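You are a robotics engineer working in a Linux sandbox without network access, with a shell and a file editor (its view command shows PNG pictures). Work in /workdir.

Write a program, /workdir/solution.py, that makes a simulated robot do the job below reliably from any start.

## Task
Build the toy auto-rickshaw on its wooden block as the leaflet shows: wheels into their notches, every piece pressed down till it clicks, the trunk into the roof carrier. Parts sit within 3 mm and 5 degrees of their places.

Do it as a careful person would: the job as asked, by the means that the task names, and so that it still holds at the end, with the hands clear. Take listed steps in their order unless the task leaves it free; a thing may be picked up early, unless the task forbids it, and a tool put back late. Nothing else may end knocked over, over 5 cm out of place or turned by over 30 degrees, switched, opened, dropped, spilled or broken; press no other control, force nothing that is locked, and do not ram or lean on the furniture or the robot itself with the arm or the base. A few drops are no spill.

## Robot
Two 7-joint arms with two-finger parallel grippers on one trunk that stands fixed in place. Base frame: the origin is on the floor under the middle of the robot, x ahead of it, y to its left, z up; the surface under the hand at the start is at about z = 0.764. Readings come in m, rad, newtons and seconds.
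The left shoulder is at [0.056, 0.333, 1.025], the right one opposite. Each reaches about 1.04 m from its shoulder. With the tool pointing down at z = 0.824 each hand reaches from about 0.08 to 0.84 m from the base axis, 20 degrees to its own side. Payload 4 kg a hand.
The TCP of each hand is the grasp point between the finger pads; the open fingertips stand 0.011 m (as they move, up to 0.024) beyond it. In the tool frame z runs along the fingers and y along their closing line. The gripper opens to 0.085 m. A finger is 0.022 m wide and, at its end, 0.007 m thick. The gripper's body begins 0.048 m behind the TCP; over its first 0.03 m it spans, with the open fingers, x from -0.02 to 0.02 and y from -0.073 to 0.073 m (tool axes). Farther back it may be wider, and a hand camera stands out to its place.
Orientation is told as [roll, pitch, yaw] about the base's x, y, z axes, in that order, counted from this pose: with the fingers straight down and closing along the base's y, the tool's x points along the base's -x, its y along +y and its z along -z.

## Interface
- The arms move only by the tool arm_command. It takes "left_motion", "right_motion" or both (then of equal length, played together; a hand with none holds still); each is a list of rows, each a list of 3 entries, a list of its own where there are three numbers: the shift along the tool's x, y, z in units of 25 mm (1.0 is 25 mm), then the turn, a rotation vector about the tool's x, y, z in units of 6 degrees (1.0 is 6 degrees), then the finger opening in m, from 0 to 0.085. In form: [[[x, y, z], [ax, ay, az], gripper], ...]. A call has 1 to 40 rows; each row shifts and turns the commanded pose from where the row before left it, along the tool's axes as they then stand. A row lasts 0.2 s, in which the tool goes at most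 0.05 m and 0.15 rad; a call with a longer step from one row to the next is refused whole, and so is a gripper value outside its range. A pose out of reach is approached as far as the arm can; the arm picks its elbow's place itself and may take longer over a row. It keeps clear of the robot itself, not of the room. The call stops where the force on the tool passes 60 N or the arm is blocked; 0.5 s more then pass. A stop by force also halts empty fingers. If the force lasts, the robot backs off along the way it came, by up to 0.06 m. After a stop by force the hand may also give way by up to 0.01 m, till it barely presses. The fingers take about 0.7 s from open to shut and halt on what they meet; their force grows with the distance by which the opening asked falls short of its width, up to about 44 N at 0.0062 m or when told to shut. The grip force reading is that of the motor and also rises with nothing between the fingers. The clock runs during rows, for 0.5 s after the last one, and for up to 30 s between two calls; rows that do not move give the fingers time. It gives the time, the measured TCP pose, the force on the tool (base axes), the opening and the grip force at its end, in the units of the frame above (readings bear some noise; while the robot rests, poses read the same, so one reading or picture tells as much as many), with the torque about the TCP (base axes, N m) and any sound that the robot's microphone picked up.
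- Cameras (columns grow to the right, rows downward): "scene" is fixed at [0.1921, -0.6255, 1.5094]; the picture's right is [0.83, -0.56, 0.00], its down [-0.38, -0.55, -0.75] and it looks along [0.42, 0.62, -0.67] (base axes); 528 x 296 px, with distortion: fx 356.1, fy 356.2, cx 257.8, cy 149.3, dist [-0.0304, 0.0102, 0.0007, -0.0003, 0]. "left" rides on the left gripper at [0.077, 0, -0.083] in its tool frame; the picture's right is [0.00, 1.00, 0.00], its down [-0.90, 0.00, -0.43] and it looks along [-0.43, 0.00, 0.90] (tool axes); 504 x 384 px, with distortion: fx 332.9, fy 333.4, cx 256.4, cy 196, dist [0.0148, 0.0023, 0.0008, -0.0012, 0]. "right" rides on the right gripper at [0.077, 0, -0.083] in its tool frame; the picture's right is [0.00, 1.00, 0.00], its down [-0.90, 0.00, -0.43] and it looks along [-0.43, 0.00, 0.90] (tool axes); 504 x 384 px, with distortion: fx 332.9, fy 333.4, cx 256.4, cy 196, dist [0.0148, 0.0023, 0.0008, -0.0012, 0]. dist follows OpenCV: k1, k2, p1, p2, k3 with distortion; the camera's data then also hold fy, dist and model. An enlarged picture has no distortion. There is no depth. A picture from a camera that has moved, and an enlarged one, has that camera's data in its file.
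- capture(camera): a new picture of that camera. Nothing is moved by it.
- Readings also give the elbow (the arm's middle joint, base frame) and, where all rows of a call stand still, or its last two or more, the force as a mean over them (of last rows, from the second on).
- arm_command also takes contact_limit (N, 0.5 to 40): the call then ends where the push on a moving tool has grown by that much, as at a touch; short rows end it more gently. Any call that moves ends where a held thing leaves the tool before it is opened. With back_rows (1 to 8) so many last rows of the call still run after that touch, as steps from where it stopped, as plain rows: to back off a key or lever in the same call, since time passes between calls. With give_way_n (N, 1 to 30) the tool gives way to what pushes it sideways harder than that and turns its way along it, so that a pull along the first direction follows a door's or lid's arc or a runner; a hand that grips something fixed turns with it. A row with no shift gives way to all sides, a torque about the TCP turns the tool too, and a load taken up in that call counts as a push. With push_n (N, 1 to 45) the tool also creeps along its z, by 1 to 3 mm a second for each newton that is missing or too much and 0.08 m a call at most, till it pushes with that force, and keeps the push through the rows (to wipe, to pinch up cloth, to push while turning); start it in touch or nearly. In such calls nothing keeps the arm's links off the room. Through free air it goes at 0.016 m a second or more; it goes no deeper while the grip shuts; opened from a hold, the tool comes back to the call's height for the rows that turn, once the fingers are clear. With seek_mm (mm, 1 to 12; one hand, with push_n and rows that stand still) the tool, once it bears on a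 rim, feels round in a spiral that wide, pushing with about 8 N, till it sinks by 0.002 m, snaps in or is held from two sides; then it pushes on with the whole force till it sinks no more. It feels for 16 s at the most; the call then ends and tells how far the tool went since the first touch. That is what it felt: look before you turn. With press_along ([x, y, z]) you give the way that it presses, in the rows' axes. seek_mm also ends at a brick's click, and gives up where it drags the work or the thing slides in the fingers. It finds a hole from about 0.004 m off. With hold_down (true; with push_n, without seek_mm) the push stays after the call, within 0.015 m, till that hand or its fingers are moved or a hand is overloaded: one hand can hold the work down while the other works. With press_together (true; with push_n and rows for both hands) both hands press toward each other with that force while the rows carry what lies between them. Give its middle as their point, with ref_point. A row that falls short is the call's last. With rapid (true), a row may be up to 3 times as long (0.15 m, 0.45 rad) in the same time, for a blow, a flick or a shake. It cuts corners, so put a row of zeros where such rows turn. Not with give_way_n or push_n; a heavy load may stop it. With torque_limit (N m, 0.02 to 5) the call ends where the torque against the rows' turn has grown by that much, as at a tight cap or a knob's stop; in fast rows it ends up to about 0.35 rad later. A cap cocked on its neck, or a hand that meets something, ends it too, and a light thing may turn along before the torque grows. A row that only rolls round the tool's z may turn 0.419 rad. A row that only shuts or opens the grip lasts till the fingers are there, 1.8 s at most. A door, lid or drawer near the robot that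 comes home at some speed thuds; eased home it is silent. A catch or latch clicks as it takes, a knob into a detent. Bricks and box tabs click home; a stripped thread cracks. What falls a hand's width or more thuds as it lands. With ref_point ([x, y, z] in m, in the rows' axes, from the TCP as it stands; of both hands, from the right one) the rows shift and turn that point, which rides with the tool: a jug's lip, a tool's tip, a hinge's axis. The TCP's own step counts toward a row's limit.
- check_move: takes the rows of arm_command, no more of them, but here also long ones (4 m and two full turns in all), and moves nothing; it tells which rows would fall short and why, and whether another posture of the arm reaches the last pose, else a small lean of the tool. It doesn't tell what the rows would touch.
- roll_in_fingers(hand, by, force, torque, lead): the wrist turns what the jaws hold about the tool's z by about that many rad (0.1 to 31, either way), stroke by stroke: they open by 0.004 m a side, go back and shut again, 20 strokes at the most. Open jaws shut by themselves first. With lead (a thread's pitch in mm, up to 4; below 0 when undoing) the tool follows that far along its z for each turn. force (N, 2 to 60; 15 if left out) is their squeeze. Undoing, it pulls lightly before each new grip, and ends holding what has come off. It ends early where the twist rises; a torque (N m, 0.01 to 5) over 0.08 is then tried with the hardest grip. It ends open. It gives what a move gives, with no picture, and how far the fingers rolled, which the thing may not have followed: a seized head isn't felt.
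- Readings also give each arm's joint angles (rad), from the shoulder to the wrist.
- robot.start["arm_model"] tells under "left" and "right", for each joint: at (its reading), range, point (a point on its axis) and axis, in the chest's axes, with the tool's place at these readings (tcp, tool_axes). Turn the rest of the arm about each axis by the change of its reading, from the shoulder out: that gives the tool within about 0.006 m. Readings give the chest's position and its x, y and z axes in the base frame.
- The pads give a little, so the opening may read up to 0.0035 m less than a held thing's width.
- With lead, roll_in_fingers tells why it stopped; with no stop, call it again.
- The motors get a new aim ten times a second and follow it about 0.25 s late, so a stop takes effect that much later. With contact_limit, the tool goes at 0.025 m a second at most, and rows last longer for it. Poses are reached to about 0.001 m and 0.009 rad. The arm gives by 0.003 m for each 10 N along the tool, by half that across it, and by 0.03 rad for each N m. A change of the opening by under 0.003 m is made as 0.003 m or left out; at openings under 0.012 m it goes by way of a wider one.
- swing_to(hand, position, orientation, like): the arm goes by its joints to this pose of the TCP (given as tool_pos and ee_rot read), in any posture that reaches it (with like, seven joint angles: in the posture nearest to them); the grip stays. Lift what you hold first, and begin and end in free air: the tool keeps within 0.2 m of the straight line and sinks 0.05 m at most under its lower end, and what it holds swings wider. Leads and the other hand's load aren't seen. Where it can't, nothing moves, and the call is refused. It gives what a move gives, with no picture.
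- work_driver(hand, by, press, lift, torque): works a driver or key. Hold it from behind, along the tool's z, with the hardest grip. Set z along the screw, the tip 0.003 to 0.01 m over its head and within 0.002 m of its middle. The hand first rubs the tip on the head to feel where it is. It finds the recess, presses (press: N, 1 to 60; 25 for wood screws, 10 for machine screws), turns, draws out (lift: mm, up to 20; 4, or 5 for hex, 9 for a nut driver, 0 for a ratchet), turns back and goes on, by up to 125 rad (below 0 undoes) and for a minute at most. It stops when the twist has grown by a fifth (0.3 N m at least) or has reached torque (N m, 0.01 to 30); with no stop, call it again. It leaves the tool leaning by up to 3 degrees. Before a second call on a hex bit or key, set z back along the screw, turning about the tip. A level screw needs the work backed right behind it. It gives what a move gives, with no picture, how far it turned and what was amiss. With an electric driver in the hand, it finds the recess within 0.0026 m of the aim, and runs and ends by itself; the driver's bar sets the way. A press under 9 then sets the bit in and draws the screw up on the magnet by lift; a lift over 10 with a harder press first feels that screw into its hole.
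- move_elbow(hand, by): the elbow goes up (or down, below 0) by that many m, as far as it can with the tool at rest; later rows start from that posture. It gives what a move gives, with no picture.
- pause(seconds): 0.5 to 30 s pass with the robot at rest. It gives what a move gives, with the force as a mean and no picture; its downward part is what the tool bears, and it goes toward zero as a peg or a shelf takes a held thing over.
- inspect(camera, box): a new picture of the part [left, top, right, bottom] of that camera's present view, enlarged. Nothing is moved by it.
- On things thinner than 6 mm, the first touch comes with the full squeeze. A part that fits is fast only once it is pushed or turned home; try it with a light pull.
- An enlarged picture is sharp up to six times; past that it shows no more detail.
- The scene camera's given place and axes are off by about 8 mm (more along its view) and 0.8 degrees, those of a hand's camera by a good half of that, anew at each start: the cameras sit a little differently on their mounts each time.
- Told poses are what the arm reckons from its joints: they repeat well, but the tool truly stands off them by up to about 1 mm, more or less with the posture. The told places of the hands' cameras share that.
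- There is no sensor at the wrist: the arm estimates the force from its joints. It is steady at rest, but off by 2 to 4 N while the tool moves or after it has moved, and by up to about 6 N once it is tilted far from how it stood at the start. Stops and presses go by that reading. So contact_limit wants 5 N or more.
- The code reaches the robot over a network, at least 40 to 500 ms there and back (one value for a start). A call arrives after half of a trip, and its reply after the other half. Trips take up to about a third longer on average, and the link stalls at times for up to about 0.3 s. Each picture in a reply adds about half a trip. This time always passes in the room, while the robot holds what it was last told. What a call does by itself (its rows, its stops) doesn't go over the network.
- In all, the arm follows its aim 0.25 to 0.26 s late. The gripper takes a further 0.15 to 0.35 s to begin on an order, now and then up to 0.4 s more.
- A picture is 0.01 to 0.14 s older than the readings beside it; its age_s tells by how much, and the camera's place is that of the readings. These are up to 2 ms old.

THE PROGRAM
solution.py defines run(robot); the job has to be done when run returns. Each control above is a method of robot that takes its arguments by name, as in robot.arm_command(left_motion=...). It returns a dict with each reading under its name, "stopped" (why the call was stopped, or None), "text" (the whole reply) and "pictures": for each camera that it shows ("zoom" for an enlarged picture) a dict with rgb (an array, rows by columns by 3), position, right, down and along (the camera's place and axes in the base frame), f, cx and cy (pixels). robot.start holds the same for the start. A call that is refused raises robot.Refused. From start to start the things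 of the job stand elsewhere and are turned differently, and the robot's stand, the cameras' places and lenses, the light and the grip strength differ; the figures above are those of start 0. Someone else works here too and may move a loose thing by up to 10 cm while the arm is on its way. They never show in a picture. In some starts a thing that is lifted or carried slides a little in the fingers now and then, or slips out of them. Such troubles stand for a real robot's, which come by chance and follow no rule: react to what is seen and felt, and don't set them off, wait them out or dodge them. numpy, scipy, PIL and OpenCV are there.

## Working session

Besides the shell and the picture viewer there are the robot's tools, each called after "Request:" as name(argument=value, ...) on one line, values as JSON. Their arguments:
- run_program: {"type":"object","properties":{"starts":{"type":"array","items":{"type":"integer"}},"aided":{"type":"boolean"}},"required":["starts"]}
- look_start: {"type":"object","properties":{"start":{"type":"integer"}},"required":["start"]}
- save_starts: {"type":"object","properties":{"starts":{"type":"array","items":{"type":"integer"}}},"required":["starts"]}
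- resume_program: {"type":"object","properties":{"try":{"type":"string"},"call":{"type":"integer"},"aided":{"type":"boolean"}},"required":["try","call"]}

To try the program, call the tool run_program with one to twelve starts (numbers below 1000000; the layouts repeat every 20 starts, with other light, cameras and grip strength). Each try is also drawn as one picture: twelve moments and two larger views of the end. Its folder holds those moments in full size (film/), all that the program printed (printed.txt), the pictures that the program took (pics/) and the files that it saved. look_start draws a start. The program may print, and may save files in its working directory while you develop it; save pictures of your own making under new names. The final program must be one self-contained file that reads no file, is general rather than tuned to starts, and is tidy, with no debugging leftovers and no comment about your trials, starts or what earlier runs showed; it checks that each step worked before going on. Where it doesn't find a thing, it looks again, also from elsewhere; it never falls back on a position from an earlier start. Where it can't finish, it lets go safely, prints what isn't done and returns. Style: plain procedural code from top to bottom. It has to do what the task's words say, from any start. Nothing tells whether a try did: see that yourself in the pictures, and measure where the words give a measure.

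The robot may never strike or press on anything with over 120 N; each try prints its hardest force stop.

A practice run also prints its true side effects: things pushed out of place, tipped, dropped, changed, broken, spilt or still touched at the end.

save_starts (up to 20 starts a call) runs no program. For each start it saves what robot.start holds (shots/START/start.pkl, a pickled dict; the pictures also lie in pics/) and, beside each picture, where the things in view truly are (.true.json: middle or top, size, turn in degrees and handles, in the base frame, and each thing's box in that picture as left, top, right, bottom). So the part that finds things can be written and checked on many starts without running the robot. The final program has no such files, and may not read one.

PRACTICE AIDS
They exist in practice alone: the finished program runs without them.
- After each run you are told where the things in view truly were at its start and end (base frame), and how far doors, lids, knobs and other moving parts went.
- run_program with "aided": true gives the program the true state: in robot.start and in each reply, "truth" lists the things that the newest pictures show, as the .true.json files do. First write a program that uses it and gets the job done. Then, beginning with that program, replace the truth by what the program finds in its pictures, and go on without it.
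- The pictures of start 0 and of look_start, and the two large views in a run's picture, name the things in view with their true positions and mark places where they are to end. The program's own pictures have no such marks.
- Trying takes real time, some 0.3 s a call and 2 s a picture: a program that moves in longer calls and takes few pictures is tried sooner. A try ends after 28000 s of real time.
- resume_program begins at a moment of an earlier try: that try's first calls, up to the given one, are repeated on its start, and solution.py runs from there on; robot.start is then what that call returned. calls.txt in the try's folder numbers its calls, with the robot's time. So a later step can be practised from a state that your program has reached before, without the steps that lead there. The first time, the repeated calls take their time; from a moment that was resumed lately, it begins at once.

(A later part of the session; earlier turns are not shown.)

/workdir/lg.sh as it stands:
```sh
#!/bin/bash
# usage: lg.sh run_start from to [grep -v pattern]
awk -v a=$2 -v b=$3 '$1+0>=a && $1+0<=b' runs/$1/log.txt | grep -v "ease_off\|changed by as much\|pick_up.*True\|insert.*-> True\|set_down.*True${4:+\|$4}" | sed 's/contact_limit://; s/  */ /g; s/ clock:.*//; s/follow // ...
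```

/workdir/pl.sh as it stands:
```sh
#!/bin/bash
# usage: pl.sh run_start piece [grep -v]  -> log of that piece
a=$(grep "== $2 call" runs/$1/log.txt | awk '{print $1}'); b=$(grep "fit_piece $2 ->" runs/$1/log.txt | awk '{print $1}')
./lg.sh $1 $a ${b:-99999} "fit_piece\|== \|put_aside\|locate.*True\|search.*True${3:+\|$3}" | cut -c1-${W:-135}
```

Request:
run_program(starts=[147,149,153,154,151,156,165,160,161,162,163,164])

```text
start 147: the program ran to its end; ended at 1166 s after 566 calls; force stops 0; side effects: none; picture: runs/023_start147/film.png
truly, at the start (base frame, m): rear axle middle [0.685, 0.021, 0.797], turned -90.0 degrees; front wheel middle [0.62, -0.049, 0.797], turned -131.0 degrees; toy trunk middle [0.585, -0.42, 0.793], turned -90.0 degrees; toy floor middle [0.49, 0.23, 0.798], turned -90.0 degrees; front mudguard middle [0.676, 0.095, 0.793], turned 34.0 degrees; toy headlamp middle [0.605, 0.139, 0.789], turned -90.0 degrees; passenger seat middle [0.605, 0.332, 0.804], turned -90.0 degrees; driver seat middle [0.765, 0.289, 0.78], turned 0.0 degrees; toy handlebar middle [0.605, 0.195, 0.806], turned -90.0 degrees; front cowl middle [0.665, -0.325, 0.801], turned -90.0 degrees; toy windscreen middle [0.665, -0.275, 0.796], turned -90.0 degrees; rear shell middle [0.665, -0.409, 0.821], turned -90.0 degrees; grille door middle [0.71, 0.31, 0.817], turned -90.0 degrees; grille door middle [0.67, 0.31, 0.817], turned -90.0 degrees; toy canopy middle [0.49, -0.323, 0.792], turned -90.0 degrees; roof carrier middle [0.665, -0.175, 0.783], turned -90.0 degrees
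truly, at the end (base frame, m): rear axle middle [0.542, 0.039, 0.8], turned -90.0 degrees; front wheel middle [0.54, -0.151, 0.8], turned 90.0 degrees; toy trunk middle [0.543, 0.018, 0.933], turned 90.0 degrees; toy floor middle [0.541, -0.011, 0.824], turned -90.0 degrees; front mudguard middle [0.541, -0.142, 0.82], turned -90.0 degrees; toy headlamp middle [0.541, -0.144, 0.85], turned -90.0 degrees; passenger seat middle [0.542, 0.032, 0.84], turned -90.0 degrees; driver seat middle [0.541, -0.053, 0.824], turned -91.0 degrees; toy handlebar middle [0.541, -0.076, 0.841], turned -90.0 degrees; front cowl middle [0.541, -0.092, 0.836], turned -90.0 degrees; toy windscreen middle [0.541, -0.092, 0.881], turned -90.0 degrees; rear shell middle [0.541, 0.046, 0.856], turned -91.0 degrees; grille door middle [0.589, -0.038, 0.852], turned -90.0 degrees; grille door middle [0.493, -0.038, 0.852], turned -91.0 degrees; toy canopy middle [0.542, -0.013, 0.917], turned -90.0 degrees; roof carrier middle [0.542, 0.019, 0.92], turned -90.0 degrees
The rickshaw is built.

start 149: the program ran to its end; ended at 1213 s after 608 calls; force stops 0; side effects: none; picture: runs/023_start149/film.png
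truly, at the start (base frame, m): rear axle middle [0.685, -0.029, 0.797], turned -90.0 degrees; front wheel middle [0.638, -0.119, 0.797], turned -12.0 degrees; toy trunk middle [0.531, -0.521, 0.782], turned 180.0 degrees; toy floor middle [0.49, 0.18, 0.798], turned -90.0 degrees; front mudguard middle [0.731, 0.082, 0.794], turned 114.0 degrees; toy headlamp middle [0.605, 0.089, 0.789], turned -90.0 degrees; passenger seat middle [0.605, 0.282, 0.804], turned -90.0 degrees; driver seat middle [0.769, 0.231, 0.778], turned -9.0 degrees; toy handlebar middle [0.605, 0.145, 0.806], turned -90.0 degrees; front cowl middle [0.665, -0.375, 0.801], turned -90.0 degrees; toy windscreen middle [0.665, -0.325, 0.796], turned -90.0 degrees; rear shell middle [0.665, -0.459, 0.821], turned -90.0 degrees; grille door middle [0.71, 0.26, 0.817], turned -90.0 degrees; grille door middle [0.67, 0.26, 0.817], turned -90.0 degrees; toy canopy middle [0.49, -0.373, 0.792], turned -90.0 degrees; roof carrier middle [0.734, -0.203, 0.782], turned 5.0 degrees
truly, at the end (base frame, m): rear axle middle [0.542, -0.01, 0.8], turned 90.0 degrees; front wheel middle [0.54, -0.2, 0.8], turned -90.0 degrees; toy trunk middle [0.541, -0.03, 0.933], turned -90.0 degrees; toy floor middle [0.541, -0.059, 0.824], turned -90.0 degrees; front mudguard middle [0.541, -0.19, 0.82], turned -90.0 degrees; toy headlamp middle [0.541, -0.193, 0.85], turned -90.0 degrees; passenger seat middle [0.541, -0.016, 0.84], turned -90.0 degrees; driver seat middle [0.541, -0.101, 0.824], turned -90.0 degrees; toy handlebar middle [0.541, -0.124, 0.841], turned 90.0 degrees; front cowl middle [0.541, -0.141, 0.836], turned -90.0 degrees; toy windscreen middle [0.541, -0.141, 0.881], turned -90.0 degrees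; rear shell middle [0.541, -0.003, 0.856], turned -90.0 degrees; grille door middle [0.589, -0.087, 0.852], turned -90.0 degrees; grille door middle [0.493, -0.086, 0.852], turned -90.0 degrees; toy canopy middle [0.541, -0.062, 0.917], turned -90.0 degrees; roof carrier middle [0.541, -0.029, 0.92], turned -90.0 degrees
The rickshaw is built.

start 153: the program ran to its end; ended at 1195 s after 583 calls; force stops 0; side effects: none; picture: runs/023_start153/film.png
truly, at the start (base frame, m): rear axle middle [0.735, 0.121, 0.797], turned -90.0 degrees; front wheel middle [0.679, 0.034, 0.797], turned -75.0 degrees; toy trunk middle [0.604, -0.375, 0.782], turned -173.0 degrees; toy floor middle [0.54, 0.33, 0.798], turned -90.0 degrees; front mudguard middle [0.735, 0.22, 0.794], turned -90.0 degrees; toy headlamp middle [0.655, 0.239, 0.789], turned -90.0 degrees; passenger seat middle [0.655, 0.432, 0.804], turned -90.0 degrees; driver seat middle [0.655, 0.35, 0.788], turned -90.0 degrees; toy handlebar middle [0.655, 0.295, 0.806], turned -90.0 degrees; front cowl middle [0.715, -0.225, 0.801], turned -90.0 degrees; toy windscreen middle [0.715, -0.175, 0.796], turned -90.0 degrees; rear shell middle [0.715, -0.309, 0.821], turned -90.0 degrees; grille door middle [0.76, 0.41, 0.817], turned -90.0 degrees; grille door middle [0.72, 0.41, 0.817], turned -90.0 degrees; toy canopy middle [0.54, -0.223, 0.792], turned -90.0 degrees; roof carrier middle [0.715, -0.075, 0.783], turned -90.0 degrees
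truly, at the end (base frame, m): rear axle middle [0.593, 0.14, 0.8], turned -91.0 degrees; front wheel middle [0.589, -0.05, 0.8], turned -91.0 degrees; toy trunk middle [0.591, 0.12, 0.933], turned 89.0 degrees; toy floor middle [0.592, 0.09, 0.824], turned -91.0 degrees; front mudguard middle [0.589, -0.041, 0.82], turned -92.0 degrees; toy headlamp middle [0.589, -0.044, 0.85], turned -91.0 degrees; passenger seat middle [0.592, 0.133, 0.84], turned -91.0 degrees; driver seat middle [0.591, 0.048, 0.824], turned 89.0 degrees; toy handlebar middle [0.591, 0.025, 0.841], turned -91.0 degrees; front cowl middle [0.59, 0.008, 0.836], turned -91.0 degrees; toy windscreen middle [0.59, 0.008, 0.881], turned -91.0 degrees; rear shell middle [0.593, 0.146, 0.856], turned -91.0 degrees; grille door middle [0.639, 0.062, 0.852], turned 89.0 degrees; grille door middle [0.543, 0.064, 0.852], turned 89.0 degrees; toy canopy middle [0.591, 0.087, 0.917], turned -91.0 degrees; roof carrier middle [0.592, 0.12, 0.92], turned -91.0 degrees
The rickshaw is built.

start 154: the program ran to its end; ended at 1040 s after 569 calls; force stops 0; side effects: none; picture: runs/023_start154/film.png
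truly, at the start (base frame, m): rear axle middle [0.735, 0.071, 0.797], turned -90.0 degrees; front wheel middle [0.485, -0.047, 0.797], turned -176.0 degrees; toy trunk middle [0.635, -0.37, 0.793], turned -90.0 degrees; toy floor middle [0.54, 0.28, 0.798], turned -90.0 degrees; front mudguard middle [0.735, 0.17, 0.794], turned -90.0 degrees; toy headlamp middle [0.655, 0.189, 0.789], turned -90.0 degrees; passenger seat middle [0.655, 0.382, 0.804], turned -90.0 degrees; driver seat middle [0.656, 0.445, 0.78], turned 88.0 degrees; toy handlebar middle [0.655, 0.245, 0.806], turned -90.0 degrees; front cowl middle [0.715, -0.275, 0.801], turned -90.0 degrees; toy windscreen middle [0.715, -0.225, 0.796], turned -90.0 degrees; rear shell middle [0.715, -0.359, 0.821], turned -90.0 degrees; grille door middle [0.76, 0.36, 0.817], turned -90.0 degrees; grille door middle [0.72, 0.36, 0.817], turned -90.0 degrees; toy canopy middle [0.54, -0.273, 0.792], turned -90.0 degrees; roof carrier middle [0.777, -0.108, 0.783], turned -35.0 degrees
truly, at the end (base frame, m): rear axle middle [0.593, 0.089, 0.8], turned -91.0 degrees; front wheel middle [0.591, -0.1, 0.8], turned 89.0 degrees; toy trunk middle [0.592, 0.07, 0.933], turned -91.0 degrees; toy floor middle [0.592, 0.04, 0.824], turned -91.0 degrees; front mudguard middle [0.59, -0.091, 0.82], turned -91.0 degrees; toy headlamp middle [0.59, -0.094, 0.85], turned -90.0 degrees; passenger seat middle [0.593, 0.083, 0.84], turned -91.0 degrees; driver seat middle [0.591, -0.002, 0.824], turned 89.0 degrees; toy handlebar middle [0.591, -0.025, 0.841], turned -91.0 degrees; front cowl middle [0.591, -0.042, 0.836], turned -91.0 degrees; toy windscreen middle [0.591, -0.042, 0.881], turned -91.0 degrees; rear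 shell middle [0.593, 0.096, 0.856], turned -91.0 degrees; grille door middle [0.64, 0.012, 0.852], turned -91.0 degrees; grille door middle [0.544, 0.013, 0.852], turned -91.0 degrees; toy canopy middle [0.592, 0.037, 0.917], turned -91.0 degrees; roof carrier middle [0.593, 0.07, 0.92], turned -91.0 degrees
The rickshaw is built.

start 151: the program ran to its end; ended at 1290 s after 652 calls; force stops 0; side effects: none; picture: runs/023_start151/film.png
truly, at the start (base frame, m): rear axle middle [0.716, 0.092, 0.793], turned -84.0 degrees; front wheel middle [0.626, -0.055, 0.797], turned 134.0 degrees; toy trunk middle [0.585, -0.328, 0.793], turned 78.0 degrees; toy floor middle [0.49, 0.23, 0.798], turned -90.0 degrees; front mudguard middle [0.414, -0.059, 0.786], turned -38.0 degrees; toy headlamp middle [0.605, 0.139, 0.789], turned -90.0 degrees; passenger seat middle [0.768, 0.394, 0.789], turned 23.0 degrees; driver seat middle [0.604, 0.329, 0.788], turned -1.0 degrees; toy handlebar middle [0.605, 0.195, 0.806], turned -90.0 degrees; front cowl middle [0.775, -0.342, 0.776], turned 1.0 degrees; toy windscreen middle [0.665, -0.275, 0.796], turned -90.0 degrees; rear shell middle [0.665, -0.409, 0.821], turned -90.0 degrees; grille door middle [0.71, 0.31, 0.817], turned -90.0 degrees; grille door middle [0.67, 0.31, 0.817], turned -90.0 degrees; toy canopy middle [0.49, -0.323, 0.792], turned -90.0 degrees; roof carrier middle [0.731, -0.15, 0.782], turned -103.0 degrees
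truly, at the end (base frame, m): rear axle middle [0.541, 0.041, 0.8], turned -90.0 degrees; front wheel middle [0.541, -0.149, 0.8], turned 89.0 degrees; toy trunk middle [0.541, 0.021, 0.933], turned 90.0 degrees; toy floor middle [0.542, -0.009, 0.824], turned -90.0 degrees; front mudguard middle [0.541, -0.14, 0.82], turned -90.0 degrees; toy headlamp middle [0.541, -0.142, 0.85], turned -90.0 degrees; passenger seat middle [0.542, 0.034, 0.84], turned -90.0 degrees; driver seat middle [0.542, -0.051, 0.824], turned 90.0 degrees; toy handlebar middle [0.542, -0.074, 0.841], turned -90.0 degrees; front cowl middle [0.542, -0.09, 0.836], turned -90.0 degrees; toy windscreen middle [0.542, -0.09, 0.881], turned -90.0 degrees; rear shell middle [0.542, 0.048, 0.856], turned -90.0 degrees; grille door middle [0.59, -0.036, 0.852], turned 90.0 degrees; grille door middle [0.494, -0.036, 0.852], turned -90.0 degrees; toy canopy middle [0.542, -0.011, 0.917], turned -90.0 degrees; roof carrier middle [0.542, 0.021, 0.92], turned -90.0 degrees
The rickshaw is built.

start 156: the program ran to its end; ended at 1101 s after 612 calls; force stops 0; side effects: side panel on the floor; side panel was pushed out of place; side panel was pushed out of place; side panel was dropped, not set down; picture: runs/023_start156/film.png
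truly, at the start (base frame, m): rear axle middle [0.735, -0.079, 0.797], turned -90.0 degrees; front wheel middle [0.502, -0.203, 0.797], turned -128.0 degrees; toy trunk middle [0.635, -0.52, 0.793], turned -90.0 degrees; toy floor middle [0.54, 0.13, 0.798], turned -90.0 degrees; front mudguard middle [0.711, 0.006, 0.794], turned 89.0 degrees; toy headlamp middle [0.655, 0.039, 0.789], turned -90.0 degrees; passenger seat middle [0.655, 0.232, 0.804], turned -90.0 degrees; driver seat middle [0.748, 0.301, 0.778], turned 70.0 degrees; toy handlebar middle [0.655, 0.095, 0.806], turned -90.0 degrees; front cowl middle [0.715, -0.425, 0.801], turned -90.0 degrees; rear shell middle [0.715, -0.509, 0.821], turned -90.0 degrees; grille door middle [0.76, 0.21, 0.817], turned -90.0 degrees; grille door middle [0.72, 0.21, 0.817], turned -90.0 degrees; toy canopy middle [0.539, -0.354, 0.792], turned -3.0 degrees; roof carrier middle [0.789, -0.284, 0.783], turned -165.0 degrees; toy frame middle [0.59, -0.142, 0.797], turned -90.0 degrees
truly, at the end (base frame, m): rear axle middle [0.591, -0.059, 0.8], turned -90.0 degrees; front wheel middle [0.592, -0.249, 0.8], turned 90.0 degrees; toy trunk middle [0.591, -0.079, 0.933], turned -89.0 degrees; toy floor middle [0.592, -0.109, 0.824], turned -90.0 degrees; front mudguard middle [0.591, -0.24, 0.82], turned -90.0 degrees; toy headlamp middle [0.591, -0.243, 0.85], turned -90.0 degrees; passenger seat middle [0.592, -0.066, 0.84], turned -90.0 degrees; driver seat middle [0.592, -0.151, 0.824], turned 90.0 degrees; toy handlebar middle [0.592, -0.174, 0.841], turned -90.0 degrees; front cowl middle [0.592, -0.19, 0.836], turned -90.0 degrees; toy windscreen middle [0.592, -0.19, 0.881], turned -90.0 degrees;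 rear shell middle [0.592, -0.052, 0.856], turned -90.0 degrees; grille door middle [0.64, -0.136, 0.852], turned -90.0 degrees; grille door middle [0.544, -0.136, 0.852], turned -91.0 degrees; toy canopy middle [0.592, -0.111, 0.917], turned -90.0 degrees; roof carrier middle [0.592, -0.079, 0.92], turned -89.0 degrees
The rickshaw is built.

start 165: the program ran to its end; ended at 1090 s after 582 calls; force stops 0; side effects: none; picture: runs/023_start165/film.png
truly, at the start (base frame, m): rear axle middle [0.635, 0.121, 0.797], turned -90.0 degrees; front wheel middle [0.587, 0.011, 0.797], turned 44.0 degrees; toy trunk middle [0.535, -0.32, 0.793], turned -90.0 degrees; toy floor middle [0.44, 0.33, 0.798], turned -90.0 degrees; front mudguard middle [0.635, 0.22, 0.794], turned -90.0 degrees; toy headlamp middle [0.555, 0.239, 0.789], turned -90.0 degrees; passenger seat middle [0.726, 0.455, 0.789], turned 0.0 degrees; driver seat middle [0.555, 0.35, 0.788], turned -90.0 degrees; toy handlebar middle [0.555, 0.295, 0.806], turned -90.0 degrees; front cowl middle [0.738, -0.251, 0.772], turned -176.0 degrees; toy windscreen middle [0.615, -0.175, 0.796], turned -90.0 degrees; rear shell middle [0.615, -0.309, 0.821], turned -90.0 degrees; grille door middle [0.66, 0.41, 0.817], turned -90.0 degrees; grille door middle [0.62, 0.41, 0.817], turned -90.0 degrees; toy canopy middle [0.44, -0.223, 0.792], turned -90.0 degrees; roof carrier middle [0.682, -0.03, 0.782], turned 117.0 degrees
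truly, at the end (base frame, m): rear axle middle [0.491, 0.141, 0.8], turned -90.0 degrees; front wheel middle [0.491, -0.049, 0.8], turned -90.0 degrees; toy trunk middle [0.492, 0.122, 0.933], turned 90.0 degrees; toy floor middle [0.491, 0.091, 0.824], turned -90.0 degrees; front mudguard middle [0.491, -0.04, 0.82], turned -90.0 degrees; toy headlamp middle [0.491, -0.043, 0.85], turned -90.0 degrees; passenger seat middle [0.491, 0.134, 0.84], turned -90.0 degrees; driver seat middle [0.491, 0.049, 0.824], turned -90.0 degrees; toy handlebar middle [0.491, 0.026, 0.841], turned 90.0 degrees; front cowl middle [0.492, 0.009, 0.836], turned -90.0 degrees; toy windscreen middle [0.492, 0.009, 0.881], turned -90.0 degrees; rear shell middle [0.491, 0.147, 0.856], turned -90.0 degrees; grille door middle [0.539, 0.064, 0.852], turned 90.0 degrees; grille door middle [0.443, 0.064, 0.852], turned 90.0 degrees; toy canopy middle [0.492, 0.088, 0.917], turned -90.0 degrees; roof carrier middle [0.491, 0.121, 0.92], turned 90.0 degrees
The rickshaw is built.

start 160: the program ran to its end; ended at 1440 s after 618 calls; force stops 0; side effects: none; picture: runs/023_start160/film.png
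truly, at the start (base frame, m): rear axle middle [0.685, 0.071, 0.797], turned -90.0 degrees; front wheel middle [0.624, -0.064, 0.797], turned -4.0 degrees; toy trunk middle [0.585, -0.37, 0.793], turned -90.0 degrees; toy floor middle [0.49, 0.28, 0.798], turned -90.0 degrees; front mudguard middle [0.402, 0.128, 0.783], turned 154.0 degrees; toy headlamp middle [0.605, 0.189, 0.789], turned -90.0 degrees; passenger seat middle [0.596, 0.456, 0.789], turned 85.0 degrees; driver seat middle [0.761, 0.44, 0.78], turned 49.0 degrees; toy handlebar middle [0.605, 0.245, 0.806], turned -90.0 degrees; front cowl middle [0.788, -0.264, 0.772], turned 14.0 degrees; toy windscreen middle [0.665, -0.225, 0.796], turned -90.0 degrees; rear shell middle [0.665, -0.359, 0.821], turned -90.0 degrees; grille door middle [0.71, 0.36, 0.817], turned -90.0 degrees; grille door middle [0.67, 0.36, 0.817], turned -90.0 degrees; toy canopy middle [0.49, -0.273, 0.792], turned -90.0 degrees; roof carrier middle [0.732, -0.109, 0.783], turned 156.0 degrees
truly, at the end (base frame, m): rear axle middle [0.542, 0.09, 0.8], turned -90.0 degrees; front wheel middle [0.541, -0.1, 0.8], turned 90.0 degrees; toy trunk middle [0.541, 0.07, 0.933], turned 91.0 degrees; toy floor middle [0.541, 0.04, 0.824], turned -90.0 degrees; front mudguard middle [0.541, -0.091, 0.82], turned -90.0 degrees; toy headlamp middle [0.541, -0.093, 0.85], turned -90.0 degrees; passenger seat middle [0.542, 0.083, 0.84], turned -90.0 degrees; driver seat middle [0.541, -0.002, 0.824], turned -90.0 degrees; toy handlebar middle [0.541, -0.025, 0.841], turned 90.0 degrees; front cowl middle [0.541, -0.041, 0.836], turned -90.0 degrees; toy windscreen middle [0.541, -0.041, 0.881], turned -90.0 degrees; rear shell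 middle [0.542, 0.097, 0.856], turned -90.0 degrees; grille door middle [0.589, 0.013, 0.852], turned -90.0 degrees; grille door middle [0.493, 0.013, 0.852], turned -90.0 degrees; toy canopy middle [0.542, 0.038, 0.917], turned -90.0 degrees; roof carrier middle [0.542, 0.07, 0.92], turned -90.0 degrees
The rickshaw is built.

start 161: the program ran to its end; ended at 1314 s after 635 calls; force stops 0; side effects: none; picture: runs/023_start161/film.png
truly, at the start (base frame, m): rear axle middle [0.848, -0.079, 0.789], turned -2.0 degrees; front wheel middle [0.49, -0.168, 0.797], turned 132.0 degrees; toy trunk middle [0.573, -0.517, 0.786], turned -142.0 degrees; toy floor middle [0.54, 0.18, 0.798], turned -90.0 degrees; front mudguard middle [0.71, 0.054, 0.794], turned 104.0 degrees; toy headlamp middle [0.655, 0.089, 0.789], turned -90.0 degrees; passenger seat middle [0.655, 0.282, 0.804], turned -90.0 degrees; driver seat middle [0.578, 0.348, 0.78], turned 90.0 degrees; toy handlebar middle [0.655, 0.145, 0.806], turned -90.0 degrees; front cowl middle [0.715, -0.375, 0.801], turned -90.0 degrees; toy windscreen middle [0.715, -0.325, 0.796], turned -90.0 degrees; rear shell middle [0.715, -0.459, 0.821], turned -90.0 degrees; grille door middle [0.76, 0.26, 0.817], turned -90.0 degrees; grille door middle [0.72, 0.26, 0.817], turned -90.0 degrees; toy canopy middle [0.54, -0.373, 0.792], turned -90.0 degrees; roof carrier middle [0.715, -0.225, 0.783], turned -90.0 degrees
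truly, at the end (base frame, m): rear axle middle [0.591, -0.009, 0.8], turned -90.0 degrees; front wheel middle [0.591, -0.199, 0.8], turned -90.0 degrees; toy trunk middle [0.592, -0.029, 0.933], turned -89.0 degrees; toy floor middle [0.591, -0.059, 0.824], turned -90.0 degrees; front mudguard middle [0.591, -0.19, 0.82], turned -90.0 degrees; toy headlamp middle [0.591, -0.193, 0.85], turned -90.0 degrees; passenger seat middle [0.591, -0.016, 0.84], turned -91.0 degrees; driver seat middle [0.591, -0.101, 0.824], turned -89.0 degrees; toy handlebar middle [0.591, -0.124, 0.841], turned -90.0 degrees; front cowl middle [0.591, -0.141, 0.836], turned -91.0 degrees; toy windscreen middle [0.591, -0.141, 0.881], turned -90.0 degrees; rear shell middle [0.591, -0.003, 0.856], turned -90.0 degrees; grille door middle [0.639, -0.086, 0.852], turned -90.0 degrees; grille door middle [0.543, -0.086, 0.852], turned 89.0 degrees; toy canopy middle [0.592, -0.062, 0.917], turned -90.0 degrees; roof carrier middle [0.592, -0.029, 0.92], turned 90.0 degrees
The rickshaw is built.

start 162: the program ran to its end; ended at 1314 s after 587 calls; force stops 0; side effects: none; picture: runs/023_start162/film.png
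truly, at the start (base frame, m): rear axle middle [0.735, 0.121, 0.797], turned -90.0 degrees; front wheel middle [0.698, 0.184, 0.797], turned -22.0 degrees; toy trunk middle [0.635, -0.32, 0.793], turned -90.0 degrees; toy floor middle [0.54, 0.33, 0.798], turned -90.0 degrees; front mudguard middle [0.436, 0.014, 0.782], turned -83.0 degrees; toy headlamp middle [0.655, 0.239, 0.789], turned -90.0 degrees; passenger seat middle [0.655, 0.432, 0.804], turned -90.0 degrees; driver seat middle [0.655, 0.35, 0.788], turned -90.0 degrees; toy handlebar middle [0.655, 0.295, 0.806], turned -90.0 degrees; front cowl middle [0.715, -0.225, 0.801], turned -90.0 degrees; toy windscreen middle [0.715, -0.175, 0.796], turned -90.0 degrees; rear shell middle [0.715, -0.309, 0.821], turned -90.0 degrees; grille door middle [0.76, 0.41, 0.817], turned -90.0 degrees; grille door middle [0.72, 0.41, 0.817], turned -90.0 degrees; toy canopy middle [0.54, -0.223, 0.792], turned -90.0 degrees; roof carrier middle [0.763, -0.062, 0.783], turned 167.0 degrees
truly, at the end (base frame, m): rear axle middle [0.591, 0.14, 0.8], turned -90.0 degrees; front wheel middle [0.591, -0.051, 0.8], turned 90.0 degrees; toy trunk middle [0.591, 0.119, 0.934], turned -90.0 degrees; toy floor middle [0.591, 0.089, 0.824], turned -90.0 degrees; front mudguard middle [0.591, -0.042, 0.82], turned -90.0 degrees; toy headlamp middle [0.591, -0.044, 0.85], turned -89.0 degrees; passenger seat middle [0.591, 0.132, 0.84], turned -90.0 degrees; driver seat middle [0.591, 0.047, 0.824], turned 90.0 degrees; toy handlebar middle [0.591, 0.024, 0.841], turned -90.0 degrees; front cowl middle [0.591, 0.008, 0.836], turned -90.0 degrees; toy windscreen middle [0.591, 0.008, 0.881], turned -90.0 degrees; rear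 shell middle [0.592, 0.146, 0.856], turned -90.0 degrees; grille door middle [0.639, 0.062, 0.852], turned 90.0 degrees; grille door middle [0.543, 0.062, 0.852], turned 89.0 degrees; toy canopy middle [0.591, 0.087, 0.917], turned -90.0 degrees; roof carrier middle [0.591, 0.119, 0.92], turned -91.0 degrees
The rickshaw is built.

start 163: the program ran to its end; ended at 681 s after 313 calls; force stops 0; side effects: none; picture: runs/023_start163/film.png
truly, at the start (base frame, m): rear axle middle [0.635, -0.029, 0.797], turned -90.0 degrees; front wheel middle [0.399, -0.099, 0.797], turned 174.0 degrees; toy trunk middle [0.496, -0.525, 0.785], turned 78.0 degrees; toy floor middle [0.44, 0.18, 0.798], turned -90.0 degrees; front mudguard middle [0.595, 0.053, 0.794], turned 57.0 degrees; toy headlamp middle [0.563, -0.188, 0.783], turned -109.0 degrees; passenger seat middle [0.555, 0.282, 0.804], turned -90.0 degrees; driver seat middle [0.724, 0.27, 0.776], turned -7.0 degrees; toy handlebar middle [0.555, 0.145, 0.806], turned -90.0 degrees; front cowl middle [0.741, -0.391, 0.772], turned 12.0 degrees; toy windscreen middle [0.615, -0.325, 0.796], turned -90.0 degrees; rear shell middle [0.615, -0.459, 0.821], turned -90.0 degrees; grille door middle [0.66, 0.26, 0.817], turned -90.0 degrees; grille door middle [0.62, 0.26, 0.817], turned -90.0 degrees; toy canopy middle [0.44, -0.373, 0.792], turned -90.0 degrees; roof carrier middle [0.676, -0.241, 0.783], turned -4.0 degrees
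truly, at the end (base frame, m): rear axle middle [0.491, -0.01, 0.8], turned 90.0 degrees; front wheel middle [0.491, -0.199, 0.8], turned -90.0 degrees; toy trunk middle [0.496, -0.525, 0.785], turned 78.0 degrees; toy floor middle [0.491, -0.059, 0.824], turned -90.0 degrees; front mudguard middle [0.491, -0.19, 0.82], turned -90.0 degrees; toy headlamp middle [0.446, 0.203, 0.791], turned 51.0 degrees; passenger seat middle [0.491, -0.016, 0.84], turned -90.0 degrees; driver seat middle [0.491, -0.101, 0.824], turned 90.0 degrees; toy handlebar middle [0.555, 0.145, 0.806], turned -90.0 degrees; front cowl middle [0.741, -0.391, 0.772], turned 12.0 degrees; toy windscreen middle [0.615, -0.325, 0.796], turned -90.0 degrees; rear shell middle [0.615, -0.459, 0.821], turned -90.0 degrees; grille door middle [0.66, 0.26, 0.817], turned -90.0 degrees; grille door middle [0.62, 0.26, 0.817], turned -90.0 degrees; toy canopy middle [0.44, -0.373, 0.792], turned -90.0 degrees; roof carrier middle [0.676, -0.241, 0.783], turned -4.0 degrees
Not fitted: headlamp, handlebar, rear shell, cowl, windscreen, right door, left door, canopy, roof carrier, trunk

start 164: the program ran to its end; ended at 490 s after 201 calls; force stops 0; side effects: none; picture: runs/023_start164/film.png
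truly, at the start (base frame, m): rear axle middle [0.685, -0.079, 0.797], turned -90.0 degrees; front wheel middle [0.624, -0.164, 0.797], turned 157.0 degrees; toy trunk middle [0.585, -0.52, 0.793], turned -90.0 degrees; toy floor middle [0.49, 0.13, 0.798], turned -90.0 degrees; front mudguard middle [0.708, 0.001, 0.794], turned 99.0 degrees; toy headlamp middle [0.605, 0.039, 0.789], turned -90.0 degrees; passenger seat middle [0.561, 0.312, 0.796], turned 81.0 degrees; driver seat middle [0.605, 0.15, 0.788], turned -90.0 degrees; toy handlebar middle [0.605, 0.095, 0.806], turned -90.0 degrees; front cowl middle [0.665, -0.425, 0.801], turned -90.0 degrees; toy windscreen middle [0.665, -0.375, 0.796], turned -90.0 degrees; rear shell middle [0.665, -0.509, 0.821], turned -90.0 degrees; grille door middle [0.71, 0.21, 0.817], turned -90.0 degrees; grille door middle [0.67, 0.21, 0.817], turned -90.0 degrees; toy canopy middle [0.49, -0.423, 0.792], turned -90.0 degrees; roof carrier middle [0.71, -0.245, 0.783], turned 20.0 degrees
truly, at the end (base frame, m): rear axle middle [0.676, -0.17, 0.797], turned 86.0 degrees; front wheel middle [0.607, -0.228, 0.788], turned -166.0 degrees; toy trunk middle [0.585, -0.52, 0.793], turned -90.0 degrees; toy floor middle [0.49, 0.13, 0.798], turned -90.0 degrees; front mudguard middle [0.708, 0.001, 0.794], turned 99.0 degrees; toy headlamp middle [0.605, 0.039, 0.789], turned -90.0 degrees; passenger seat middle [0.561, 0.312, 0.796], turned 81.0 degrees; driver seat middle [0.605, 0.15, 0.788], turned -90.0 degrees; toy handlebar middle [0.605, 0.095, 0.806], turned -90.0 degrees; front cowl middle [0.665, -0.425, 0.801], turned -90.0 degrees; toy windscreen middle [0.665, -0.375, 0.796], turned -90.0 degrees;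 rear shell middle [0.665, -0.509, 0.821], turned -90.0 degrees; grille door middle [0.71, 0.21, 0.817], turned -90.0 degrees; grille door middle [0.67, 0.21, 0.817], turned -90.0 degrees; toy canopy middle [0.49, -0.423, 0.792], turned -90.0 degrees; roof carrier middle [0.711, -0.247, 0.783], turned 13.0 degrees
Not fitted: rear axle, front wheel, floor, mudguard, headlamp, driver seat, passenger seat, handlebar, rear shell, cowl, windscreen, right door, left door, canopy, roof carrier, trunk
```

```bash
cd /workdir; cut -c1-200 runs/023_start164/log.txt | head -90
```

```text
  74 get_bearings  -> True
 114  study front wheel v20.. True 0.748 <19.6 84.0 -7.5|0.0 13.5 66.8>
 114 locate front wheel -> True
 136  study mudguard v23.. True 0.918 <-115.4 173.6 -25.8|0.0 -1.3 -171.0>
 136 locate mudguard -> True
 156  study passenger seat v26.. True 0.832 <-442.5 19.6 -28.9|0.2 41.7 171.6>
 156 locate passenger seat -> True
 178  study roof carrier v29.. True 0.871 <100.3 170.1 -25.0|-0.2 -2.1 -69.8>
 178 locate roof carrier -> True
 178 == rear axle call 69 frame [540 -146 805]
 178  PLAN rear axle <-66.1 145.2 -8.0|0.0 0.0 -0.0> r w7 come19 go19 tilt 0>0 tip(0 -0 -7) lean0 5s
 190   track v32 0.69 (0.0 -0.1 0.1|-0.3 0.0 0.2)
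 196     ! stopped in row 5 (right hand): the held thing left the tool; the commanded pose is now the measured one
 196   pick_up {} at [18.7, 145.3, 15.2] F [-0.2, 0.0, 0.6] w0.0 
 196  pick_up rear axle -> True
 199  insert rear axle -> False
 202  put_aside right -> None
 213   study rear axle v33.. False -0.0314 None
 236    study rear axle v39.. True 0.614 <-64.9 144.1 -8.0|-0.1 1.4 -179.9>
 236   locate rear axle -> True
 236  search rear axle -> True
 236  PLAN rear axle <-64.9 144.1 -8.0|-0.1 1.4 -179.9> r w7 come19 go19 tilt 1>0 tip(0 -0 -7) lean0 4s
 250   track v42 0.66 (0.6 -0.0 0.1|0.4 -0.0 0.1)
 257  pick_up rear axle -> True
 258     ! stopped in row 5 (right hand): the held thing left the tool; the commanded pose is now the measured one
 258  insert rear axle -> False
 261  put_aside right -> None
 273   study rear axle v43.. False 0.0979 None
 300    study rear axle v49.. False 0.338 None
 314    study rear axle v52.. False 0.323 None
 327    study rear axle v55.. False 0.173 None
 327   locate rear axle -> False
 382    study rear axle v68.. False 0.341 None
 397    study rear axle v71.. False 0.0511 None
 397   locate rear axle -> False
 455    study rear axle v79.. False 0.322 None
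 468    study rear axle v82.. False 0.188 None
 482    study rear axle v85.. False 0.169 None
 482   locate rear axle -> False
 482  search rear axle -> False
 482 fit_piece rear axle -> False
 482 END fitted 0 calls 199 pics 88 real 718
```

```bash
cd /workdir && ./pl.sh 023_start163 "headlamp" | cut -c1-200; head -30 runs/023_start163/log.txt | cut -c1-160
```

```text
 637 PLAN headlamp <97.2 81.1 -24.6|81.8 -36.4 -18.9> r w32 come44 go44 tilt 5>60 tip(5 -2 9) lean4 STOP <-306.0 -43.0 -13.9|169.9 -90.
 650 track v129 0.78 (0.5 -0.5 0.2|-0.3 -0.1 0.1)
 663 check_grip v132 v133 0.75 (0.2 -0.2 -0.2|-0.1 0 0.2) | r130 0.00(0.6 -0.4 0) l131 0.74(-0.1 1.6 1.9)
 670 lower {5} at [-403.9 -43.2 -51.1] F [-0.1 -0.8 0.9] w32.0 
 674 PLAN headlamp <-305.9 -42.6 -13.9|169.9 -90.0 0> r w22 come34 go34 tilt 45>45 tip(-0 0 12) 0s
 675 NOPATH right <-306.6 -98.5 21.1|179.4 -60.0 80.7> <-246.0 -53.3 34.9|-180.0 -45.0 169.9>
 675 pick_up headlamp -> False
 675 PLAN headlamp <-305.9 -42.6 -13.9|169.9 -90.0 0> r w22 come34 go34 tilt 45>45 tip(-0 0 12) 0s
 675 NOPATH right <-306.6 -98.5 21.1|179.4 -60.0 80.7> <-246.0 -53.3 34.9|-180.0 -45.0 169.9>
 675 pick_up headlamp -> False
 675 PLAN headlamp <-305.9 -42.6 -13.9|169.9 -90.0 0> r w22 come34 go34 tilt 45>45 tip(-0 0 12) 0s
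 675 NOPATH right <-306.6 -98.5 21.1|179.4 -60.0 80.7> <-246.0 -53.3 34.9|-180.0 -45.0 169.9>
 675 pick_up headlamp -> False
 675 PLAN headlamp <-305.9 -42.6 -13.9|169.9 -90.0 0> r w22 come34 go34 tilt 45>45 tip(-0 0 12) 0s
 675 NOPATH right <-306.6 -98.5 21.1|179.4 -60.0 80.7> <-246.0 -53.3 34.9|-180.0 -45.0 169.9>
 675 pick_up headlamp -> False
 675 PLAN headlamp <-305.9 -42.6 -13.9|169.9 -90.0 0> r w22 come34 go34 tilt 45>45 tip(-0 0 12) 0s
 675 NOPATH right <-306.6 -98.5 21.1|179.4 -60.0 80.7> <-246.0 -53.3 34.9|-180.0 -45.0 169.9>
 675 pick_up headlamp -> False
 675 PLAN headlamp <-305.9 -42.6 -13.9|169.9 -90.0 0> r w22 come34 go34 tilt 45>45 tip(-0 0 12) 0s
 675 NOPATH right <-306.6 -98.5 21.1|179.4 -60.0 80.7> <-246.0 -53.3 34.9|-180.0 -45.0 169.9>
 675 pick_up headlamp -> False
 675 PLAN headlamp <-305.9 -42.6 -13.9|169.9 -90.0 0> r w22 come34 go34 tilt 45>45 tip(-0 0 12) 0s
 675 NOPATH right <-306.6 -98.5 21.1|179.4 -60.0 80.7> <-246.0 -53.3 34.9|-180.0 -45.0 169.9>
 675 pick_up headlamp -> False
 675 PLAN headlamp <-305.9 -42.6 -13.9|169.9 -90.0 0> r w22 come34 go34 tilt 45>45 tip(-0 0 12) 0s
 675 NOPATH right <-306.6 -98.5 21.1|179.4 -60.0 80.7> <-246.0 -53.3 34.9|-180.0 -45.0 169.9>
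 675 pick_up headlamp -> False
 675 PLAN headlamp <-305.9 -42.6 -13.9|169.9 -90.0 0> r w22 come34 go34 tilt 45>45 tip(-0 0 12) 0s
 675 NOPATH right <-306.6 -98.5 21.1|179.4 -60.0 80.7> <-246.0 -53.3 34.9|-180.0 -45.0 169.9>
 675 pick_up headlamp -> False
 675 PLAN headlamp <-305.9 -42.6 -13.9|169.9 -90.0 0> r w22 come34 go34 tilt 45>45 tip(-0 0 12) 0s
 675 NOPATH right <-306.6 -98.5 21.1|179.4 -60.0 80.7> <-246.0 -53.3 34.9|-180.0 -45.0 169.9>
 675 pick_up headlamp -> False
 675 PLAN headlamp <-305.9 -42.6 -13.9|169.9 -90.0 0> r w22 come34 go34 tilt 45>45 tip(-0 0 12) 0s
 675 NOPATH right <-306.6 -98.5 21.1|179.4 -60.0 80.7> <-246.0 -53.3 34.9|-180.0 -45.0 169.9>
 675 pick_up headlamp -> False
 675 PLAN headlamp <-305.9 -42.6 -13.9|169.9 -90.0 0> r w22 come34 go34 tilt 45>45 tip(-0 0 12) 0s
 675 NOPATH right <-306.6 -98.5 21.1|179.4 -60.0 80.7> <-246.0 -53.3 34.9|-180.0 -45.0 169.9>
 675 pick_up headlamp -> False
 675 PLAN headlamp <-305.9 -42.6 -13.9|169.9 -90.0 0> r w22 come34 go34 tilt 45>45 tip(-0 0 12) 0s
 675 NOPATH right <-306.6 -98.5 21.1|179.4 -60.0 80.7> <-246.0 -53.3 34.9|-180.0 -45.0 169.9>
 675 pick_up headlamp -> False
 675 END fitted 6 calls 312 pics 134 real 1001
  83 get_bearings  -> True
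 126  study front wheel v21.. True 0.78 <4.5 -91.4 -8.7|-0.2 8.5 -96.3>
 126 locate front wheel -> True
 149  study mudguard v24.. True 0.838 <-123.8 88.9 -23.9|1.8 -1.2 147.3>
 149 locate mudguard -> True
 177  study headlamp v27.. True 0.506 <97.2 81.1 -24.6|81.8 -36.4 -18.9>
 177 locate headlamp -> True
 197  study driver seat v30.. True 0.766 <-363.9 242.9 -28.0|14.2 88.9 -81.9>
 197 locate driver seat -> True
 221  study cowl v33.. True 0.825 <301.1 230.1 -33.6|165.1 89.1 -92.9>
 221 locate cowl -> True
 237  study roof carrier v36.. True 0.853 <146.2 185.6 -25.7|-2.1 2.4 86.3>
 237 locate roof carrier -> True
 255  study trunk v39.. True 0.877 <426.6 6.0 -33.3|0.3 -18.4 167.7>
 255 locate trunk -> True
 255 == rear axle call 91 frame [490 -94.2 805]
 255  PLAN rear axle <-66.3 145.4 -8.1|0.0 0.0 -0.0> l w7 come19 go19 tilt 0>0 tip(0 -0 -7) lean0 5s
 276   track v42 0.75 (0.7 -0.9 0.1|-0.3 -0.0 -0.0)
 284  pick_up rear axle -> True
 290   check_grip v45 v46 0.72 (0.1 1.2 0.3|0.2 0.0 -0.2) | l43 0.63(0.2 -0.5 -0.0) r44 0.87(0.5 0.1 -0.3)
 295   check_grip v49 v50 0.69 (0.1 0.2 0.1|0.2 0.0 0.0) | l47 0.50(-0.0 0.2 -0.0) r48 0.86(0.6 0.1 -0.3)
 303     ! stopped in row 12 (left hand): the force on the tool changed by as much as was asked; the commanded pose now lies on the row's lin
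 303   lower {contact_limit:5} at [0.3, -0.1, 0.6] F [0.3, 0.5, 1.5] w6.8 
 303   check_grip v53 v54 0.69 (-0.1 0.0 -0.1|0.1 0.0 -0.0) | l51 0.50(0.0 0.2 -0.0) r52 0.86(0.6 -0.2 -0.4)
 308  insert rear axle -> True
 308  inspect_piece v57 v58 0.70 (-0.3 -0.2 0.5|-0.1 0.0 0.0) | l55 0.73(-0.2 0.2 -0.0) r56 0.87(0.7 -0.4 -0.5)
 308 fit_piece rear axle -> True
 308 == front wheel call 120 frame [491 -94.2 805]
 308  PLAN front wheel <4.5 -91.4 -8.7|-0.2 -6.5 -96.3> r w15 come27 go27 tilt 6>0 tip(0 0 9) lean0 2s
 328   track v59 0.82 (-5.3 0.2 0.6|0.1 -0.1 0.4)
```

```bash
cd /workdir && grep -n "!\|==\|study\|locate\|search" runs/023_start156/log.txt | grep -v snap | cut -c1-200; ls runs/023_start156 runs/023_start156/film
```

```text
2: 122  study front wheel v20.. True 0.724 <58.4 -88.3 -7.9|0.0 2.1 -38.1>
3: 122 locate front wheel -> True
4: 142  study mudguard v23.. True 0.882 <-121.4 120.0 -25.8|-0.2 -1.5 178.7>
5: 142 locate mudguard -> True
6: 165    !  heard: thud
7: 168  study driver seat v26.. True 0.715 <-453.7 159.7 -30.8|-0.0 68.0 -20.5>
8: 168 locate driver seat -> True
9: 187  study canopy v29.. True 0.685 <205.3 -133.4 -25.8|-0.1 -0.3 87.0>
10: 187 locate canopy -> True
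11: 205  study roof carrier v32.. True 0.834 <139.6 198.9 -24.6|-1.7 0.3 105.2>
12: 205 locate roof carrier -> True
13: 205 == rear axle call 79 frame [591 -146 805]
24: 245 == front wheel call 107 frame [591 -145 805]
35: 282 == floor call 135 frame [590 -145 805]
45: 313 == mudguard call 154 frame [590 -145 805]
58: 357 == driver seat call 180 frame [590 -145 805]
79: 458     ! stopped in row 8 (right hand): the force on the tool changed by as much as was asked; the commanded pose now lies on the row's lin
89: 471 == passenger seat call 244 frame [591 -145 805]
114: 548 == headlamp call 295 frame [592 -145 805]
130: 625 == handlebar call 337 frame [592 -145 805]
141: 660 == rear shell call 360 frame [592 -146 805]
155: 704 == cowl call 386 frame [592 -147 805]
166: 759     ! stopped in row 9 (right hand): the force on the tool changed by as much as was asked; the commanded pose now lies on the row's lin
178: 777 == windscreen call 432 frame [592 -144 805]
189: 812 == right door call 454 frame [592 -144 805]
199: 857 == left door call 475 frame [592 -144 805]
211: 902 == canopy call 499 frame [592 -144 805]
226: 971 == roof carrier call 537 frame [592 -146 805]
232:1004     ! stopped in row 11 (right hand): the force on the tool changed by as much as was asked; the commanded pose now lies on the row's li
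244:1022 == trunk call 566 frame [593 -145 805]
248:1042     ! stopped in row 12 (right hand): the held thing left the tool; the commanded pose is now the measured one heard: thud
251:1059   study trunk v231.. True 0.906 <248.5 79.5 -24.3|-0.1 0.1 -129.5>
252:1059  search trunk -> True
runs/023_start156:
base.pkl
calls.txt
ck_canopy.pkl
ck_cowl.pkl
ck_driver_seat.pkl
ck_floor.pkl
ck_front_wheel.pkl
ck_handlebar.pkl
ck_headlamp.pkl
ck_left_door.pkl
ck_mudguard.pkl
ck_passenger_seat.pkl
ck_rear_axle.pkl
ck_rear_shell.pkl
ck_right_door.pkl
ck_roof_carrier.pkl
ck_trunk.pkl
ck_windscreen.pkl
dump.pkl
film
film.png
log.txt
pics
printed.txt
solution.py

runs/023_start156/film:
00_0s.png
01_35s.png
02_77s.png
03_137s.png
04_187s.png
05_267s.png
06_339s.png
07_484s.png
08_598s.png
09_739s.png
10_1020s.png
11_1101s.png
```

```bash
cd /workdir && python - <<'E'
import cv2,numpy as np
ims=[cv2.imread('runs/023_start156/film/%s.png'%n) for n in ('00_0s','03_137s','04_187s','11_1101s')]
print(ims[0].shape)
ims=[cv2.resize(i,(800,int(800*i.shape[0]/i.shape[1]))) for i in ims]
cv2.imwrite('pics/t.png',np.vstack([np.hstack(ims[:2]),np.hstack(ims[2:])]))
E
sed -n 55,72p runs/023_start156/calls.txt | cut -c1-200
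```

```text
(400, 640, 3)
55 137.0 s inspect
56 141.5 s arm_command
57 141.8 s inspect
58 150.6 s arm_command
59 150.7 s inspect
60 154.0 s arm_command
61 155.0 s arm_command
62 158.3 s arm_command
63 164.6 s arm_command
64 164.7 s inspect
65 168.4 s arm_command
66 168.5 s inspect
67 177.3 s arm_command
68 180.1 s arm_command
69 180.2 s inspect
70 183.7 s arm_command
71 183.8 s inspect
72 186.7 s arm_command
```

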